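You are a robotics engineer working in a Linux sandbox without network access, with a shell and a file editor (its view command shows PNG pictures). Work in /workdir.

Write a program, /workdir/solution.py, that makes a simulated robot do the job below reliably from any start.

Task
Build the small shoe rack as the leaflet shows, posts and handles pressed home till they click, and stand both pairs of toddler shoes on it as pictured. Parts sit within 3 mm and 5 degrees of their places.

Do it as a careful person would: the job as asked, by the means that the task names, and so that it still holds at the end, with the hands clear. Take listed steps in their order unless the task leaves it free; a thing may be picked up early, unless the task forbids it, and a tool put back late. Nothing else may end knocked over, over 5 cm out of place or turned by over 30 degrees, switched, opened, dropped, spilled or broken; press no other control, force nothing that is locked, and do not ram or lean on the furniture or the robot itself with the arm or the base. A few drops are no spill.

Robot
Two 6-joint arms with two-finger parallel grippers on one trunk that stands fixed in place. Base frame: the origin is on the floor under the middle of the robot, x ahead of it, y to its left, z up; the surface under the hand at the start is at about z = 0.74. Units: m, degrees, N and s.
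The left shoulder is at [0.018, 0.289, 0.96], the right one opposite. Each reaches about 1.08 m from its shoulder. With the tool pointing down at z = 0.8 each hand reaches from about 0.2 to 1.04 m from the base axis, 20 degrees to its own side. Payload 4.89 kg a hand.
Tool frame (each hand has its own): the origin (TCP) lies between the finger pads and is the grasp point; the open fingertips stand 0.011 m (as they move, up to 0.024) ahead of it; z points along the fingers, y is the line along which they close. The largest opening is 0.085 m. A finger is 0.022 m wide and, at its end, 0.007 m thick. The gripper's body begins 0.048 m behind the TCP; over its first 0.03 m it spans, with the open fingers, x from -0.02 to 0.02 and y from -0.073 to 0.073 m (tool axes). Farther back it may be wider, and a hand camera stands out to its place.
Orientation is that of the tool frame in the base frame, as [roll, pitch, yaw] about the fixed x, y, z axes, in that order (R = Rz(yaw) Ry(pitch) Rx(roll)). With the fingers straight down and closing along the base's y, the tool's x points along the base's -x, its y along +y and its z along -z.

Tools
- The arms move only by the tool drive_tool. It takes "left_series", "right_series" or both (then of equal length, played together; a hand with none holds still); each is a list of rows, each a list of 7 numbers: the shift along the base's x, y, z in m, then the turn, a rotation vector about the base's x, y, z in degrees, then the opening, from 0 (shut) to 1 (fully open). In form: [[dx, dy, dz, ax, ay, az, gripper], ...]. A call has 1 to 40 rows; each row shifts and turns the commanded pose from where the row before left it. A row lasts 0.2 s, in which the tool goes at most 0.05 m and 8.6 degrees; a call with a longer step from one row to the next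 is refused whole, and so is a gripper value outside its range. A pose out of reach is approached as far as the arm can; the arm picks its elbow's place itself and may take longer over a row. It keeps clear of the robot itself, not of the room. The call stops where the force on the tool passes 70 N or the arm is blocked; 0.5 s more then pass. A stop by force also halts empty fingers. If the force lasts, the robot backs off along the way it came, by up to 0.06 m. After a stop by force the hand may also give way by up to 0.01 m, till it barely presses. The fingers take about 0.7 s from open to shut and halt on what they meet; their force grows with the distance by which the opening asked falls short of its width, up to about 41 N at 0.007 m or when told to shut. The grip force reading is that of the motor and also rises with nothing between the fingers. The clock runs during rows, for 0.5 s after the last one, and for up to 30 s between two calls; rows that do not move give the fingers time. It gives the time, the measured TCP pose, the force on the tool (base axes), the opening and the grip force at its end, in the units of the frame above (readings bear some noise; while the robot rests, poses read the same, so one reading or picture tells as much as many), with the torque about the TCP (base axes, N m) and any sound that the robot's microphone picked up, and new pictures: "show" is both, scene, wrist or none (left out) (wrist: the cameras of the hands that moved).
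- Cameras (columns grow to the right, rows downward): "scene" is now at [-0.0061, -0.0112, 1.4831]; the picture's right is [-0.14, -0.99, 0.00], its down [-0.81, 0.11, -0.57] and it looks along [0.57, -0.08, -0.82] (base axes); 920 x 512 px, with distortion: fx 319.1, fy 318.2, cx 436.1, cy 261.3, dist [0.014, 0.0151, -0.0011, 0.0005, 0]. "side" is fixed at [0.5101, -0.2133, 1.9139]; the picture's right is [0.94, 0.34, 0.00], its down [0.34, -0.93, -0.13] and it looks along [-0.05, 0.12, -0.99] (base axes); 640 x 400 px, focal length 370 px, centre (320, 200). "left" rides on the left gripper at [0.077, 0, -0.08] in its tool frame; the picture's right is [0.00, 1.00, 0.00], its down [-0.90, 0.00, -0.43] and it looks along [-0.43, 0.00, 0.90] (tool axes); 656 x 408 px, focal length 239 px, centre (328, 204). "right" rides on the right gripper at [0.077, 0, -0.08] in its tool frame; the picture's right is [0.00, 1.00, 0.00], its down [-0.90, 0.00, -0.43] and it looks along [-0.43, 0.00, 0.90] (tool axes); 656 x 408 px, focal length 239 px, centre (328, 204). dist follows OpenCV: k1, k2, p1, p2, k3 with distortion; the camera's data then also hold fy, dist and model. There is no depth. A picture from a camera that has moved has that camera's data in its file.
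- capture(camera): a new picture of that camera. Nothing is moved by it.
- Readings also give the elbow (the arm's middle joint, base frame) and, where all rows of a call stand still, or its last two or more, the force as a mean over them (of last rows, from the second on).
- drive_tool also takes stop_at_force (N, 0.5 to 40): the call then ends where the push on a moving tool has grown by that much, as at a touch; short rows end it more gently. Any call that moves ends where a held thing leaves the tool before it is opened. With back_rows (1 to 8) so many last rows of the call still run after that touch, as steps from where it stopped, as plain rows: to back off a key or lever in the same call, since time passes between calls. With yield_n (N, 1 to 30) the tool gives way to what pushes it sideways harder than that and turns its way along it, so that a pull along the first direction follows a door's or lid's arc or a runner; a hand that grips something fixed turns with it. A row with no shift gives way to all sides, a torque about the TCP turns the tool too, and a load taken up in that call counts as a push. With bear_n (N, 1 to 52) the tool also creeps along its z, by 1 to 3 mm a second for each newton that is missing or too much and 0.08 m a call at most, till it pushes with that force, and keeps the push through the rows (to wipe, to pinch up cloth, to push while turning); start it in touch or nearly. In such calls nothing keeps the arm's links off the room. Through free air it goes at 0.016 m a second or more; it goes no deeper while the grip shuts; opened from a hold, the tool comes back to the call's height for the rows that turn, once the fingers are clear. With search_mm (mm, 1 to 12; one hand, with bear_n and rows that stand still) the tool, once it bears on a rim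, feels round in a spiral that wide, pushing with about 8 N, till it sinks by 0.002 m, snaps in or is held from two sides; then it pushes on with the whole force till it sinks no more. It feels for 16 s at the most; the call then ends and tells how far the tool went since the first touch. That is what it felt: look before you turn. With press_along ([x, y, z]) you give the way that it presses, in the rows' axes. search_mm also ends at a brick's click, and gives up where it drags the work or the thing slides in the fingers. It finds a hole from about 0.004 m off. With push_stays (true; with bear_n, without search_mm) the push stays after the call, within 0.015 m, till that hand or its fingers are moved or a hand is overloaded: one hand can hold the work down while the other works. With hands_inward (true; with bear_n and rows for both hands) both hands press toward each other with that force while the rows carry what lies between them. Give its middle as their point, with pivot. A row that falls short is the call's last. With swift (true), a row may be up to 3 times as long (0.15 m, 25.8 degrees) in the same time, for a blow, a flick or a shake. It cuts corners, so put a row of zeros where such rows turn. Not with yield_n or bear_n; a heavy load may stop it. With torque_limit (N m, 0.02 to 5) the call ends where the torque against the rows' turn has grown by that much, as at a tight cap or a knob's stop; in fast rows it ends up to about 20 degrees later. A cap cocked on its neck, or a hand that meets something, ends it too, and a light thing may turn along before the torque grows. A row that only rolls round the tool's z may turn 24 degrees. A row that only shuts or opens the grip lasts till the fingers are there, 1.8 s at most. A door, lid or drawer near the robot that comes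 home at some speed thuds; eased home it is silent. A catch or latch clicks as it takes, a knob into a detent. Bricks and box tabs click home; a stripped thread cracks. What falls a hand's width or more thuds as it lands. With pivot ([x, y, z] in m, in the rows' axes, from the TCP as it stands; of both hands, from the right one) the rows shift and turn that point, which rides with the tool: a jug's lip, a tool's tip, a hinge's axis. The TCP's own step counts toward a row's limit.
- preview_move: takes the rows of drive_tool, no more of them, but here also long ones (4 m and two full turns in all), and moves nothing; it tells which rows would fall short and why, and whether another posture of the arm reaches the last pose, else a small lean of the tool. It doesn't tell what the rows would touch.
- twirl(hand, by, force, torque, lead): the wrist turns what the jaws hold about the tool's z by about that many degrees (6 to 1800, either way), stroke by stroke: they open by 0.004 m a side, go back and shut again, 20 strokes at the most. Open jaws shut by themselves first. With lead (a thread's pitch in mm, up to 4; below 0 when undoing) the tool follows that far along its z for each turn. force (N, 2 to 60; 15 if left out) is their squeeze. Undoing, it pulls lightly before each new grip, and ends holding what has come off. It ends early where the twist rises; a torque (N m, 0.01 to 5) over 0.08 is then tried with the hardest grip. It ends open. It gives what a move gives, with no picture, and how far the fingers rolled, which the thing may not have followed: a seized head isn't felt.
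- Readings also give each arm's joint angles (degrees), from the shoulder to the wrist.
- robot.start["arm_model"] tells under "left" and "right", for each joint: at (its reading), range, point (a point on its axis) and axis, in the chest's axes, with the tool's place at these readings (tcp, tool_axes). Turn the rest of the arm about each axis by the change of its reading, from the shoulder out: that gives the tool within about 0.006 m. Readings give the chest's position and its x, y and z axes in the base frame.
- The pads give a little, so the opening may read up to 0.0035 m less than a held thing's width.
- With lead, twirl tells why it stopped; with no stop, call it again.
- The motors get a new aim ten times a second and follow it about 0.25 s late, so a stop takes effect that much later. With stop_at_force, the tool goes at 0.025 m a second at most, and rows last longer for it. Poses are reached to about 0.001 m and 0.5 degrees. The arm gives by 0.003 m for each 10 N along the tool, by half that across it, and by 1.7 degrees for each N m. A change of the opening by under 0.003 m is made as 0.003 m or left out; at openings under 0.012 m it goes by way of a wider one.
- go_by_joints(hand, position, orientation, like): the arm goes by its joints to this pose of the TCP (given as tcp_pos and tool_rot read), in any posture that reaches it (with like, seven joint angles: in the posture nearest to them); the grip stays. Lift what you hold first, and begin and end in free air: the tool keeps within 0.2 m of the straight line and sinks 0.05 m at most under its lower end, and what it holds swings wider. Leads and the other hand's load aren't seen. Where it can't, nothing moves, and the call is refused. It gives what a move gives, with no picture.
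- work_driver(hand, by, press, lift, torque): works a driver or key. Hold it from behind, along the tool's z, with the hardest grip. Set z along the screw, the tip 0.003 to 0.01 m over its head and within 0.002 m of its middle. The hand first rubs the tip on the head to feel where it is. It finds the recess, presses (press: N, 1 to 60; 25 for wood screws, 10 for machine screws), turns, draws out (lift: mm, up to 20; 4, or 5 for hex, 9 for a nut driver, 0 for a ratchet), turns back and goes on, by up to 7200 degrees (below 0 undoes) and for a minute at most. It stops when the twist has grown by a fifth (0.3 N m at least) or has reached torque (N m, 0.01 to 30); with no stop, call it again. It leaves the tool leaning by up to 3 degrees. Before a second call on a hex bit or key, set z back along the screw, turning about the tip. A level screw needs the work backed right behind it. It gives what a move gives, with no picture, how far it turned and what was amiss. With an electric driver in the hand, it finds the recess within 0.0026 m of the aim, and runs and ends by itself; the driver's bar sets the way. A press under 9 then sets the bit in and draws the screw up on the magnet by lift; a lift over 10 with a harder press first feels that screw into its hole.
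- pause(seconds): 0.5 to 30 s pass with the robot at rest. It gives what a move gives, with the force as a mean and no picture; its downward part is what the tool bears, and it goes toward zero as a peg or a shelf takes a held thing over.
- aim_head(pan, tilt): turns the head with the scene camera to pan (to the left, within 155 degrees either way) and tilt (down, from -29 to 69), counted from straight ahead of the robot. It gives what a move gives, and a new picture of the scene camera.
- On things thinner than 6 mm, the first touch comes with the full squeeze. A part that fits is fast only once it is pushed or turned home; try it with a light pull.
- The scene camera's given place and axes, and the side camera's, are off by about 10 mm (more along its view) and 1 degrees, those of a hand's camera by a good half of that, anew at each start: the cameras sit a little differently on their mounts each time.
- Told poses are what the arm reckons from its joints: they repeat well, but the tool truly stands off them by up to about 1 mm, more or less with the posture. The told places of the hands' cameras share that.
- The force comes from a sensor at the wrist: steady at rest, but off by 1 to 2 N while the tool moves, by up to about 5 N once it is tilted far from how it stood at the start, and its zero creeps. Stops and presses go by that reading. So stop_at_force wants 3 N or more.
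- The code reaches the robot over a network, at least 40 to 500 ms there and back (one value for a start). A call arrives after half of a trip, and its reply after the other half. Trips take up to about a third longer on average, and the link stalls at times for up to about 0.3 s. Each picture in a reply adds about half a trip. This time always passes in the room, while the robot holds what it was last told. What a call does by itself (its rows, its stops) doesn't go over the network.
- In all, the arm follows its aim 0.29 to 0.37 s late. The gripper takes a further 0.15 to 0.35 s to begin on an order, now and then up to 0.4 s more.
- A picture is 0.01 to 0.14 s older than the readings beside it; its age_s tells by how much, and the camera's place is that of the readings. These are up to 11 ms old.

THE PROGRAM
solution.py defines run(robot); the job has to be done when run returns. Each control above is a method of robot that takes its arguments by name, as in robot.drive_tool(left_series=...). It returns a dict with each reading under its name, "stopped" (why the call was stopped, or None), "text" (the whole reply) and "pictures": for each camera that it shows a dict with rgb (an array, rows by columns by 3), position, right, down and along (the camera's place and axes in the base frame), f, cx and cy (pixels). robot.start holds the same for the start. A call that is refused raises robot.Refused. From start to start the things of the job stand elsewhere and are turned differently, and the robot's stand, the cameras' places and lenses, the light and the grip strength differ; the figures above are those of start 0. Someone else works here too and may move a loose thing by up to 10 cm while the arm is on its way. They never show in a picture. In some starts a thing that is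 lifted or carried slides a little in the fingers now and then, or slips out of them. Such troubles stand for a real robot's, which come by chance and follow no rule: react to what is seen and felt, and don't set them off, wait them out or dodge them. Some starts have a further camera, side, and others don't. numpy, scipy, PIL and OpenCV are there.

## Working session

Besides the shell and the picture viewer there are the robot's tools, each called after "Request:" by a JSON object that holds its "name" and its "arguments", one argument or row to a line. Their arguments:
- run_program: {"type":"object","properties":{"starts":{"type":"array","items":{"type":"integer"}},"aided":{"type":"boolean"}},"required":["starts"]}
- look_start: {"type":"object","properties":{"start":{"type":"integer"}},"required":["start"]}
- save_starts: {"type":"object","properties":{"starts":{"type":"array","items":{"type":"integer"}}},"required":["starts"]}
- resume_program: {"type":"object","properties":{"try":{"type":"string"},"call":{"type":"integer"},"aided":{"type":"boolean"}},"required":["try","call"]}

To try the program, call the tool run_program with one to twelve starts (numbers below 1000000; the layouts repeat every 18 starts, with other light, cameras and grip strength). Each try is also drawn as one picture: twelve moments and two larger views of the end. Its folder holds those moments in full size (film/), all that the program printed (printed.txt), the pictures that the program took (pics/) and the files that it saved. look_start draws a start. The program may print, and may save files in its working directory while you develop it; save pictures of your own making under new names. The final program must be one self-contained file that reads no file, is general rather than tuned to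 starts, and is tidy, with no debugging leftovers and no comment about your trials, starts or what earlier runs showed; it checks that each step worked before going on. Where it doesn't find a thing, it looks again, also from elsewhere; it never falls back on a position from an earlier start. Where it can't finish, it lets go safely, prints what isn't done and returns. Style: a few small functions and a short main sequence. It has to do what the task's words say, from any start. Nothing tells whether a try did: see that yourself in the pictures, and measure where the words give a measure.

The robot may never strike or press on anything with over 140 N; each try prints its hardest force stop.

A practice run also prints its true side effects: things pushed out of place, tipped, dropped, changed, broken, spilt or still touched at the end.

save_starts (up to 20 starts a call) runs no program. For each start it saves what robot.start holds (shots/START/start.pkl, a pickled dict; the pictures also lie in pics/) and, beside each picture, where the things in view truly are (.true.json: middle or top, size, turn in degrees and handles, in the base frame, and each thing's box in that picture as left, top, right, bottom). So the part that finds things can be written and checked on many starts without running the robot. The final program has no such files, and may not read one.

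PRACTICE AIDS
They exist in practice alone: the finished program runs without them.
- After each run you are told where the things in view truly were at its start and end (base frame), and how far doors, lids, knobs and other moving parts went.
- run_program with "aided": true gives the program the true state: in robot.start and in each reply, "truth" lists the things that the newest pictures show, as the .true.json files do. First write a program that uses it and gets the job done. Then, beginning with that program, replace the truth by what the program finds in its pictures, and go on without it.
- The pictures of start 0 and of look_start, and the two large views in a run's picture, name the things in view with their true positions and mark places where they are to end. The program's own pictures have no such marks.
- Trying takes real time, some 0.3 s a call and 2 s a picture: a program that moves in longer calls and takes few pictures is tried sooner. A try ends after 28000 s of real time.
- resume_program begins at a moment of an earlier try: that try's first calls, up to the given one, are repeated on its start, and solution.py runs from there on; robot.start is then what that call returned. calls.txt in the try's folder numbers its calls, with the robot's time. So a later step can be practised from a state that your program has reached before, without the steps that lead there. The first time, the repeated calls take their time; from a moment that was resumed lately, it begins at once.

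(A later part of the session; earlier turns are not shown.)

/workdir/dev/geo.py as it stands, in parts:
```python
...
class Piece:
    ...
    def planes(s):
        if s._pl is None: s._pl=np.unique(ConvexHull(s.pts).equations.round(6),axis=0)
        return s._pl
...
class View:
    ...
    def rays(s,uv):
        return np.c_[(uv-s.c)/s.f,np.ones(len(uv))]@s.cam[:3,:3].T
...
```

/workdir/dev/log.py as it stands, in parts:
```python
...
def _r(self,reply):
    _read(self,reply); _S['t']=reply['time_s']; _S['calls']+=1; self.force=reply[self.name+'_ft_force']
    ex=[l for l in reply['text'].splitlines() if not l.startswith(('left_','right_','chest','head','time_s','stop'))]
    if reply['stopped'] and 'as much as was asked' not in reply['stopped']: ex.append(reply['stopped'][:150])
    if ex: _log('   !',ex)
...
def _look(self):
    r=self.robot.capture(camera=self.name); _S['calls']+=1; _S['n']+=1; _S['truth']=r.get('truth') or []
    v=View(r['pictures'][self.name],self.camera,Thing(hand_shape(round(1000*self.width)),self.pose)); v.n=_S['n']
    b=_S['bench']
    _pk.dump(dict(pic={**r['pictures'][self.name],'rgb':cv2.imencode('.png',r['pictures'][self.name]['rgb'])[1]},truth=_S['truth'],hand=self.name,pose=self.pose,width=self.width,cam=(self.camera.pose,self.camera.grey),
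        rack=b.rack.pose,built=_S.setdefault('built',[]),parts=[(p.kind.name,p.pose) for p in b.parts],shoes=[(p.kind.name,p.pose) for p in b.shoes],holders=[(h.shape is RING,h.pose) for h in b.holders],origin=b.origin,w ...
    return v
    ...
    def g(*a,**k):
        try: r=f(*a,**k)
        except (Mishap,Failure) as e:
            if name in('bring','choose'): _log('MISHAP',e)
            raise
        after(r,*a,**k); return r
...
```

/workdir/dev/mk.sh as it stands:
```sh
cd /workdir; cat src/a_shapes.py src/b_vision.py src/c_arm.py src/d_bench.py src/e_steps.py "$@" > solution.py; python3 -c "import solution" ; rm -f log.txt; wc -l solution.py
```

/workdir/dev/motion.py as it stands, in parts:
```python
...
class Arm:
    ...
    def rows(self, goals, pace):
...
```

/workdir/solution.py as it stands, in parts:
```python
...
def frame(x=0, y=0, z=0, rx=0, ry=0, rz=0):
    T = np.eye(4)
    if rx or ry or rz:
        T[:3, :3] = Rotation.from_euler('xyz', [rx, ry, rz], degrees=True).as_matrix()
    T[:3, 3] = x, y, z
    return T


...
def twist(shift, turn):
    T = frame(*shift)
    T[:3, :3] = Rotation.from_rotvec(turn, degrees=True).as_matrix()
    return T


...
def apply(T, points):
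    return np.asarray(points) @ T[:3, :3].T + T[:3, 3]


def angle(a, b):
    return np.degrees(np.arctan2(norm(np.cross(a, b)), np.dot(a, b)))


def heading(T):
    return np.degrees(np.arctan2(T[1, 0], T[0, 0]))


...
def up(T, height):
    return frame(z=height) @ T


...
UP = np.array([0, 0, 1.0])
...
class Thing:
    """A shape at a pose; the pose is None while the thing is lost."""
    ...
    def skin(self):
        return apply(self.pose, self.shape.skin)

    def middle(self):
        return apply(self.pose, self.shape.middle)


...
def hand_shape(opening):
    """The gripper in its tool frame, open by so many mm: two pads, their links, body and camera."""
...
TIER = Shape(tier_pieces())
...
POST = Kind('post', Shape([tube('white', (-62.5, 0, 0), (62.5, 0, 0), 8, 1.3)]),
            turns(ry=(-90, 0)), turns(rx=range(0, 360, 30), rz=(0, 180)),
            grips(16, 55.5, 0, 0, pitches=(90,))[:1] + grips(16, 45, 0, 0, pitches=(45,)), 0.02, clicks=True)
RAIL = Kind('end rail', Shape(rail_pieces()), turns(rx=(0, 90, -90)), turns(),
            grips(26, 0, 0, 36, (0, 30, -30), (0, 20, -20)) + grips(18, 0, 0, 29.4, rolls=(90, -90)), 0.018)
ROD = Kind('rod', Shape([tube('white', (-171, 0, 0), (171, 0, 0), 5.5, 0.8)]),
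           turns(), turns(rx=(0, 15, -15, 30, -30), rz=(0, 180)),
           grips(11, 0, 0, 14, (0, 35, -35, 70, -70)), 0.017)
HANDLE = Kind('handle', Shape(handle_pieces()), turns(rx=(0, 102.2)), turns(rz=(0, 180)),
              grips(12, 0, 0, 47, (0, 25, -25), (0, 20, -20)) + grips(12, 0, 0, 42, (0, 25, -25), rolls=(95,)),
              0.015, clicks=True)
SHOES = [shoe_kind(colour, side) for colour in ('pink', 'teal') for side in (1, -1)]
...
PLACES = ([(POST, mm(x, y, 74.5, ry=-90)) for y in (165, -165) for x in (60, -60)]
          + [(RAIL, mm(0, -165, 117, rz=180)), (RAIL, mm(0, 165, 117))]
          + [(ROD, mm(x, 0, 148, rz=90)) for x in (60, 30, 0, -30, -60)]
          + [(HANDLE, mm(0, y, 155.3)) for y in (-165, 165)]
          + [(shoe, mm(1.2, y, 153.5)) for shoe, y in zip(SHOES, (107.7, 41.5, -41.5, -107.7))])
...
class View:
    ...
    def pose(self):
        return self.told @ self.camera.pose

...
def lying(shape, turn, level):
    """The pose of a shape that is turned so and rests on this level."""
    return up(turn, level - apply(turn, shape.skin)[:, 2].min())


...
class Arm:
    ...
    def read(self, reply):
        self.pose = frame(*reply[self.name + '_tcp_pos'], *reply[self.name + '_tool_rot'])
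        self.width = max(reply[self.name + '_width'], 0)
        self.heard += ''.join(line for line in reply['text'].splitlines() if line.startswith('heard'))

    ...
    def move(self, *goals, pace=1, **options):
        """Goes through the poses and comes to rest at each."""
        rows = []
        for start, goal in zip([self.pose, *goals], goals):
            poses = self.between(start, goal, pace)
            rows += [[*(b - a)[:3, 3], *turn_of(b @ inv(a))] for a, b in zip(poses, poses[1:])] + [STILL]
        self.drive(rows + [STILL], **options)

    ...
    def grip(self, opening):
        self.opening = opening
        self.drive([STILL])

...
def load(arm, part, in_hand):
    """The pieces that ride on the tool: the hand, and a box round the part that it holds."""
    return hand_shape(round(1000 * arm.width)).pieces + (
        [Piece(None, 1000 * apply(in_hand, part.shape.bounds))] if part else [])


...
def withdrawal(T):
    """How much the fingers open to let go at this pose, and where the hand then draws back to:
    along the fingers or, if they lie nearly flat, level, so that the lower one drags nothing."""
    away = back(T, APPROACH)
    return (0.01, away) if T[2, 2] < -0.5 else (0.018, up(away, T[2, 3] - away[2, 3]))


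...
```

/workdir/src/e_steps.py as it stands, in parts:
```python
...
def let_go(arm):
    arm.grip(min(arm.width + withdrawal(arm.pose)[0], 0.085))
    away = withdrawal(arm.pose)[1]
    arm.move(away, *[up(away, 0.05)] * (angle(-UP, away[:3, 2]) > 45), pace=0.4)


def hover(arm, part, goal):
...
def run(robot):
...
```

```bash
cd /workdir && python3 - <<'EOF'
s=open('src/e_steps.py').read()
a='''    arm.grip(min(arm.width + withdrawal(arm.pose)[0], 0.085))
    away = withdrawal(arm.pose)[1]
    arm.move(away, *[up(away, 0.05)] * (angle(-UP, away[:3, 2]) > 45), pace=0.4)
'''
b='''    arm.grip(min(arm.width + withdrawal(arm.pose)[0], 0.085))
    away = withdrawal(arm.pose)[1]
    rise = [up(away, 0.05)] if angle(-UP, away[:3, 2]) > 45 else []
    arm.move(away, *rise, pace=0.4)
'''
assert a in s; open('src/e_steps.py','w').write(s.replace(a,b))
EOF
cat > dev/mock.py <<'EOF'
"""kinematic mock: python3 dev/mock.py LAYOUT [slip_prob move_prob seed]"""
import sys,os,pickle,time,numpy as np,cv2
lay=sys.argv[1]; ps,pm,seed=(list(map(float,sys.argv[2:]))+[0,0,0])[:3]
os.makedirs(f'/tmp/mock{lay}',exist_ok=True); os.chdir(f'/tmp/mock{lay}')
exec(compile(open('/workdir/solution.py').read(),'solution.py','exec'))
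rng=np.random.default_rng(int(seed)); K={k.name:k for k in [POST,RAIL,ROD,HANDLE,*SHOES]}
COL=dict(blue=(40,75,130),white=(215,215,220),pink=(190,110,150),teal=(40,120,115))
class Robot:
    class Refused(Exception): pass
    def __init__(s):
        s.start=pickle.load(open(f'/workdir/shots/{lay}/start.pkl','rb')); d=pickle.load(open(f'/workdir/runs/011_start{lay}/v016.pkl','rb'))
        s.rack=Thing(TIER,d['rack']); s.z=d['rack'][2,3]; s.wall=d['wall']; s.parts=[Thing(K[k].shape,p,K[k]) for k,p in d['parts']]
        s.T={h:frame(*s.start[h+'_tcp_pos'],*s.start[h+'_tool_rot']) for h in('left','right')}; s.w=dict(left=.085,right=.085); s.held={}; s.t=0; s.slip=None; s.snapped=set()
    def reply(s,stopped=None,text=''):
        r=dict(stopped=stopped,text=text,time_s=s.t)
        for h,T in s.T.items(): r.update({h+'_tcp_pos':T[:3,3].tolist(),h+'_tool_rot':Rotation.from_matrix(T[:3,:3]).as_euler('xyz',degrees=True).tolist(),h+'_width':s.w[h],h+'_ft_force':[0,0,0]})
        return r
    def place(s,p,tol=.006):
        for k,pl in PLACES:
            G=s.rack.pose@pl
            if k is p.kind and norm((p.pose-G)[:2,3])<tol and p.pose[2,3]<G[2,3]+.02 and p.pose[2,3]>G[2,3]-.02: return G
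    def drop(s,p,wild=False):
        G=s.place(p)
        if G is not None and not wild: p.pose[2,3]=G[2,3]; return
        rest=p.kind.rests[rng.integers(len(p.kind.rests))] if wild else p.kind.rests[0]
        if wild and p.kind is POST: rest=p.kind.rests[1]
        x,y=p.middle()[:2]
        if wild: x,y=s.rack.pose[:2,3]+(-.19,rng.choice([-.29,-.33,0.0])*(p.kind is not ROD)+(p.kind is ROD)*-.2)
        p.pose=frame(x,y,rz=heading(p.pose))@lying(p.shape,rest,s.z)
    def drive_tool(s,left_series=None,right_series=None,**o):
        h='left' if left_series else 'right'; rows=np.array(left_series or right_series); text=''; s.t+=.6
        assert len(rows)<=40 and norm(rows[:,:3],axis=1).max()<=.05 and norm(rows[:,3:6],axis=1).max()<=8.6 and (rows[:,6]>=0).all() and (rows[:,6]<=1).all()
        if 'bear_n' in o: return s.reply(None,'heard: snap' if o['bear_n']>30 else '')
        for r in rows:
            s.t+=.2; T=s.T[h]; N=twist(T[:3,3]+r[:3],r[3:6])@frame(*-T[:3,3])@T; s.T[h]=N; w=r[6]*.085
            if h in s.held and w>s.w[h]: s.drop(s.held.pop(h)[0])
            if h not in s.held:
                s.w[h]=w
                for p in s.parts if w==0 else []:
                    q=apply(inv(N),p.skin()); q=q[(abs(q[:,0])<.011)&(abs(q[:,2]-.005)<.019)&(abs(q[:,1])<.032)]
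                    if len(q)>2:
                        s.w[h]=min((g[1] for g in p.kind.grips),key=lambda g:abs(g-np.ptp(q[:,1]))); s.held[h]=p,inv(N)@p.pose; s.slip=rng.integers(4,12) if rng.random()<ps else None; break
            else:
                p,G=s.held[h]; p.pose=N@G; P=s.place(p); low=(p.pose[2,3]-P[2,3]) if P is not None else p.skin()[:,2].min()-s.z
                if s.slip is not None:
                    s.slip-=1
                    if s.slip==0: s.held.pop(h); s.w[h]=0; s.slip=None; s.drop(p,True); return s.reply('the held thing left the tool')
                if low<0 and r[2]<0:
                    s.T[h]=up(N,-low); p.pose=s.T[h]@G
                    if o: return s.reply('changed by as much as was asked')
                    if P is not None and p.kind.clicks and p not in s.snapped: s.snapped.add(p); text='heard: snap'
        if not s.held and not o and rng.random()<pm:
            p=min(s.parts,key=lambda p:norm(p.middle()-s.T[h][:3,3]))
            if s.place(p) is None and p.kind is not POST: p.pose=frame(*rng.uniform(-.025,.025,2))@p.pose
        return s.reply(None,text)
    def capture(s,camera):
        T=s.T[camera]; C=frame(.077,0,-.08); C[:3,:3]=Rotation.from_matrix(np.c_[(0,1,0),(-.9,0,-.43),(-.43,0,.9)]).as_matrix(); C=T@C
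        v,u=np.mgrid[:408,:656]; rays=np.dstack([(u-327.5)/239,(v-203.5)/239,np.ones(u.shape)])@C[:3,:3].T; eye=C[:3,3]
        D=np.where(rays[...,2]<-.01,(s.z-eye[2])/np.minimum(rays[...,2],-.01),9); P=eye+rays*D[...,None]-s.rack.pose[:3,3]
        im=np.zeros((408,656,3),np.float32)+(110,110,112); im[(P[...,1]<s.wall-s.rack.pose[1,3])&(P[...,1]>-.62)&(P[...,0]>-.3)&(P[...,0]<.3)]=(150,105,55)
        im[(abs(P[...,1])<.46)&(P[...,0]>-.275)&(P[...,0]<.085)]=(85,85,90); D=D+.002
        for t in [s.rack,*s.parts,Thing(hand_shape(round(1000*s.w[camera])),T)]:
            e=apply(inv(t.pose),eye)
            for pc in t.shape.pieces:
                q=apply(inv(C)@t.pose,pc.corners)
                if q[:,2].max()<.01: continue
                px=q[:,:2]/np.maximum(q[:,2:],1e-3)*239+(327.5,203.5); (a,b),(c,d)=np.clip(px.min(0),0,(656,408)).astype(int),np.clip(px.max(0)+2,0,(656,408)).astype(int)
                if a>=c or b>=d: continue
                sl=(rays[b:d,a:c]@(t.pose[:3,:3]@pc.planes[:,:3].T)+1e-12).astype(np.float32); re=-(pc.planes[:,:3]@e+pc.planes[:,3]).astype(np.float32)/sl
                en=np.where(sl<0,re,0).max(2); hit=(en>0)&(en<np.minimum(np.where(sl>0,re,9).min(2),D[b:d,a:c]))
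                D[b:d,a:c][hit]=en[hit]; im[b:d,a:c][hit]=COL.get(pc.colour,(200,200,200) if t.kind else (20,20,20))
        r=s.reply(); r['pictures']={camera:dict(rgb=cv2.GaussianBlur(im,(0,0),.8).astype(np.uint8),position=eye,right=C[:3,0],down=C[:3,1],along=C[:3,2],f=239,cx=328,cy=204)}
        return r
    def pause(s,seconds): s.t+=seconds; return s.reply()
R=Robot(); t0=time.time(); run(R)
print('placed',sum(R.place(p,.003) is not None for p in R.parts),'of 17; sim',round(R.t),'real',round(time.time()-t0))
EOF
sh dev/mk.sh dev/log.py; export OMP_NUM_THREADS=1 OPENBLAS_NUM_THREADS=1; (timeout 560 python3 dev/mock.py 0 > v/1.txt 2>&1 &) ; timeout 560 python3 dev/mock.py 15 0.15 0.03 1 2>&1 | tail -20; sleep 5; tail v/1.txt
```

```text
1196 solution.py
post: the held thing left the tool; looking again
end rail: the end rail has moved; looking again
end rail: the held thing left the tool; looking again
handle: the held thing left the tool; looking again
right teal shoe: the right teal shoe is no longer where it was; looking again
right teal shoe: the right teal shoe is no longer where it was; looking again
placed 16 of 17; sim 681 real 90
handle: the handle is not where it was let go; looking again
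placed 17 of 17; sim 535 real 59
```

```bash
cd /workdir && grep -n "in_place\|MISHAP\|seat \|MOVE" /tmp/mock15/log.txt | cut -c1-130 | head -24; grep -A12 "MOVE handle" /tmp/mock0/log.txt | cut -c1-150 | head -16
```

```text
21:[33 t67] MOVE post left 0.0 [-154.    34.4   62.5] l0y-1 l0y0 
30:[43 t84]   seat True heard: snap [0, 0, 0]
31:[45 t86] MOVE post left 0.0 [-226.3   34.1   62.5] l0y-0 l0y0 
40:[55 t103]   seat True heard: snap [0, 0, 0]
41:[57 t106] MOVE post right 0.3 [-153.4  -37.5   62.5] l0y-0 l0y0 
49:[80 t143] MOVE post right 5.3 [-190. -330.    8.] l45y-10 l45y0 
58:[91 t168]   seat True heard: snap [0, 0, 0]
59:[93 t171] MOVE post right 0.0 [-224.9  -37.5   62.5] l0y1 l0y0 
68:[103 t188]   seat True heard: snap [0, 0, 0]
69:[105 t191] MOVE end rail right 0.0 [-185.8  113.7   22.8] l0y0 l0y0 
77:[114 t206]   seat True  [0, 0, 0]
80:[118 t210]   in_place True [-0.2  0.1 -0. ] [-0.  -0.  -0.1]
81:[118 t210] MOVE end rail right 0.2 [-186.   182.    22.8] l0y1 l0y0 ('via', array([-185.7,  113.7,    0. ]))
84:[137 t238] MOVE end rail left 0.3 [-179.1  193.    22.8] l0y1 l0y-0 ('via', array([-185.7,  113.7,    0. ]))
92:[160 t272] MOVE end rail left 5.8 [-190.    22.8   13. ] l0y-0 l70y-0 ('via', array([-185.7,  113.7,    0. ]))
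100:[173 t298]   in_place False [-184.3  -42.3 -116.9] [  0.    0.  179.5]
101:[173 t298] MOVE end rail left 1.0 [-185.4  121.5   22.7] l0y-180 l0y0 
109:[182 t320]   seat True  [0, 0, 0]
112:[186 t324]   in_place True [-0.2  0.5  0. ] [ 0. -0. -0.]
113:[186 t324] MOVE rod left 1.0 [ -88.7 -251.8   12.9] l0y0 l0y-90 
121:[195 t341]   seat True  [0, 0, 0]
124:[199 t348]   in_place True [-0.   0.2  0. ] [ 0. -0. -0.]
125:[199 t348] MOVE rod right 1.5 [ -87.6 -293.8   12.9] l0y1 l0y-90 
133:[209 t370]   seat True  [0, 0, 0]
[173 t317] MOVE handle right 5.6 [-164.  -203.     9.8] l7y-1 l75y0 ('via', array([ -90.8, -251. ,    0. ]))
[175 t320]   confirm handle [56] True 0.97 
[177 t322]   confirm handle [57] True 0.97 
[177 t322]   confirm handle [56, 57] True 0.98 
[179 t326]   picked w12.0 [-0.  0.  0.]
[181 t333]   lower 3 gap -6.0 [0, 0, 0]
[185 t340]   confirm rack [58] True 0.99 
[185 t340]   confirm handle [58] False 0.20 
[200 t360]   search handle 2 ('handle', array([-112.2, -233.5,   23.9]), -1, 0)
[200 t360]   search handle 2 ('handle', array([-164. , -203. ,    9.8]), 179, 102)
[200 t360] MOVE handle right 2.0 [-112.2 -233.5   23.9] l0y-1 l0y-0 
[203 t366]   confirm handle [65] True 0.96 
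[205 t368]   confirm handle [66] True 0.97 
[205 t368]   confirm handle [65, 66] True 0.98 
[207 t373]   picked w12.0 [-0. -0.  0.]
[209 t375]   inhand 67 [-0. -0. -0.] [-0.   0.1 -0. ] 0.97 
```

```bash
cd /workdir && grep "search handle\|MOVE handle" /tmp/mock0/log.txt | cut -c1-150; grep "search handle" runs/011_start0/log.txt; sed -i "s/^print('placed'/print([(p.kind.name,(p.middle()-R.rack.pose[:3,3]).round(3)*1000) for p in R.parts if R.place(p,.003) is None]); print('placed'/" dev/mock.py; export OMP_NUM_THREADS=1 OPENBLAS_NUM_THREADS=1; timeout 560 python3 dev/mock.py 15 0.15 0.03 1 2>&1 | tail -2; grep "MOVE\|in_place" /tmp/mock15/log.txt | tail -12 | cut -c1-150
```

```text
[33 t64]   search handle 2 ('handle', array([-164. , -203. ,    9.8]), 179, 102)
[33 t64]   search handle 2 ('handle', array([-183.9, -136. ,    9.8]), -9, 102)
[173 t317] MOVE handle right 5.6 [-164.  -203.     9.8] l7y-1 l75y0 ('via', array([ -90.8, -251. ,    0. ]))
[200 t360]   search handle 2 ('handle', array([-112.2, -233.5,   23.9]), -1, 0)
[200 t360]   search handle 2 ('handle', array([-164. , -203. ,    9.8]), 179, 102)
[200 t360] MOVE handle right 2.0 [-112.2 -233.5   23.9] l0y-1 l0y-0 
[213 t382] MOVE handle right 5.2 [-164.  -203.     9.8] l7y-1 l75y-0 ('via', array([-164., -203.,    0.]))
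[225 t403] MOVE handle right 0.0 [-164.4 -194.8   23.9] l0y-0 l0y-0 
[33 t77]   search handle 2 ('handle', array([-164. , -203.3,    9.8]), 179, 102)
[33 t77]   search handle 2 ('handle', array([-183.9, -136.3,    9.8]), -9, 102)
[('end rail', array([ -2., 166., 140.]))]
placed 16 of 17; sim 681 real 93
[313 t547] MOVE right pink shoe left 1.7 [-245.5  431.5   31.6] l3y35 l0y0 
[326 t569]   in_place True [-0.1  0.1  0.3] [ 0.2 -0.4  0.1]
[326 t569] MOVE left teal shoe left 1.2 [ 31.8 463.9  30.7] l3y89 l12y0 
[339 t591]   in_place True [ 0.1 -0.1  0.3] [-0.1 -0.2  0. ]
[339 t591] MOVE right teal shoe left 1.8 [-177.3  274.9   34.2] l3y7 l0y0 
[356 t616] MOVE right teal shoe right 2.6 [-177.7  298.    34.1] l21y6 l0y0 
[373 t643] MOVE right teal shoe left 2.5 [-187.5  323.3   34.2] l9y6 l12y0 
[386 t663]   in_place True [-0.2 -0.1  0.2] [-0.   0.1 -0.1]
[388 t665]   in_place True [ 0.2 -0.1  0.4] [-0.4 -0.1 -0. ]
[390 t666]   in_place True [-0.1  0.2  0.4] [ 0.4 -0.1  0.1]
[392 t668]   in_place True [ 0.  -0.1  0.4] [-0.1 -0.   0.1]
[395 t676]   in_place True [-0.2 -0.1  0.4] [-0.   0.2 -0.1]
```

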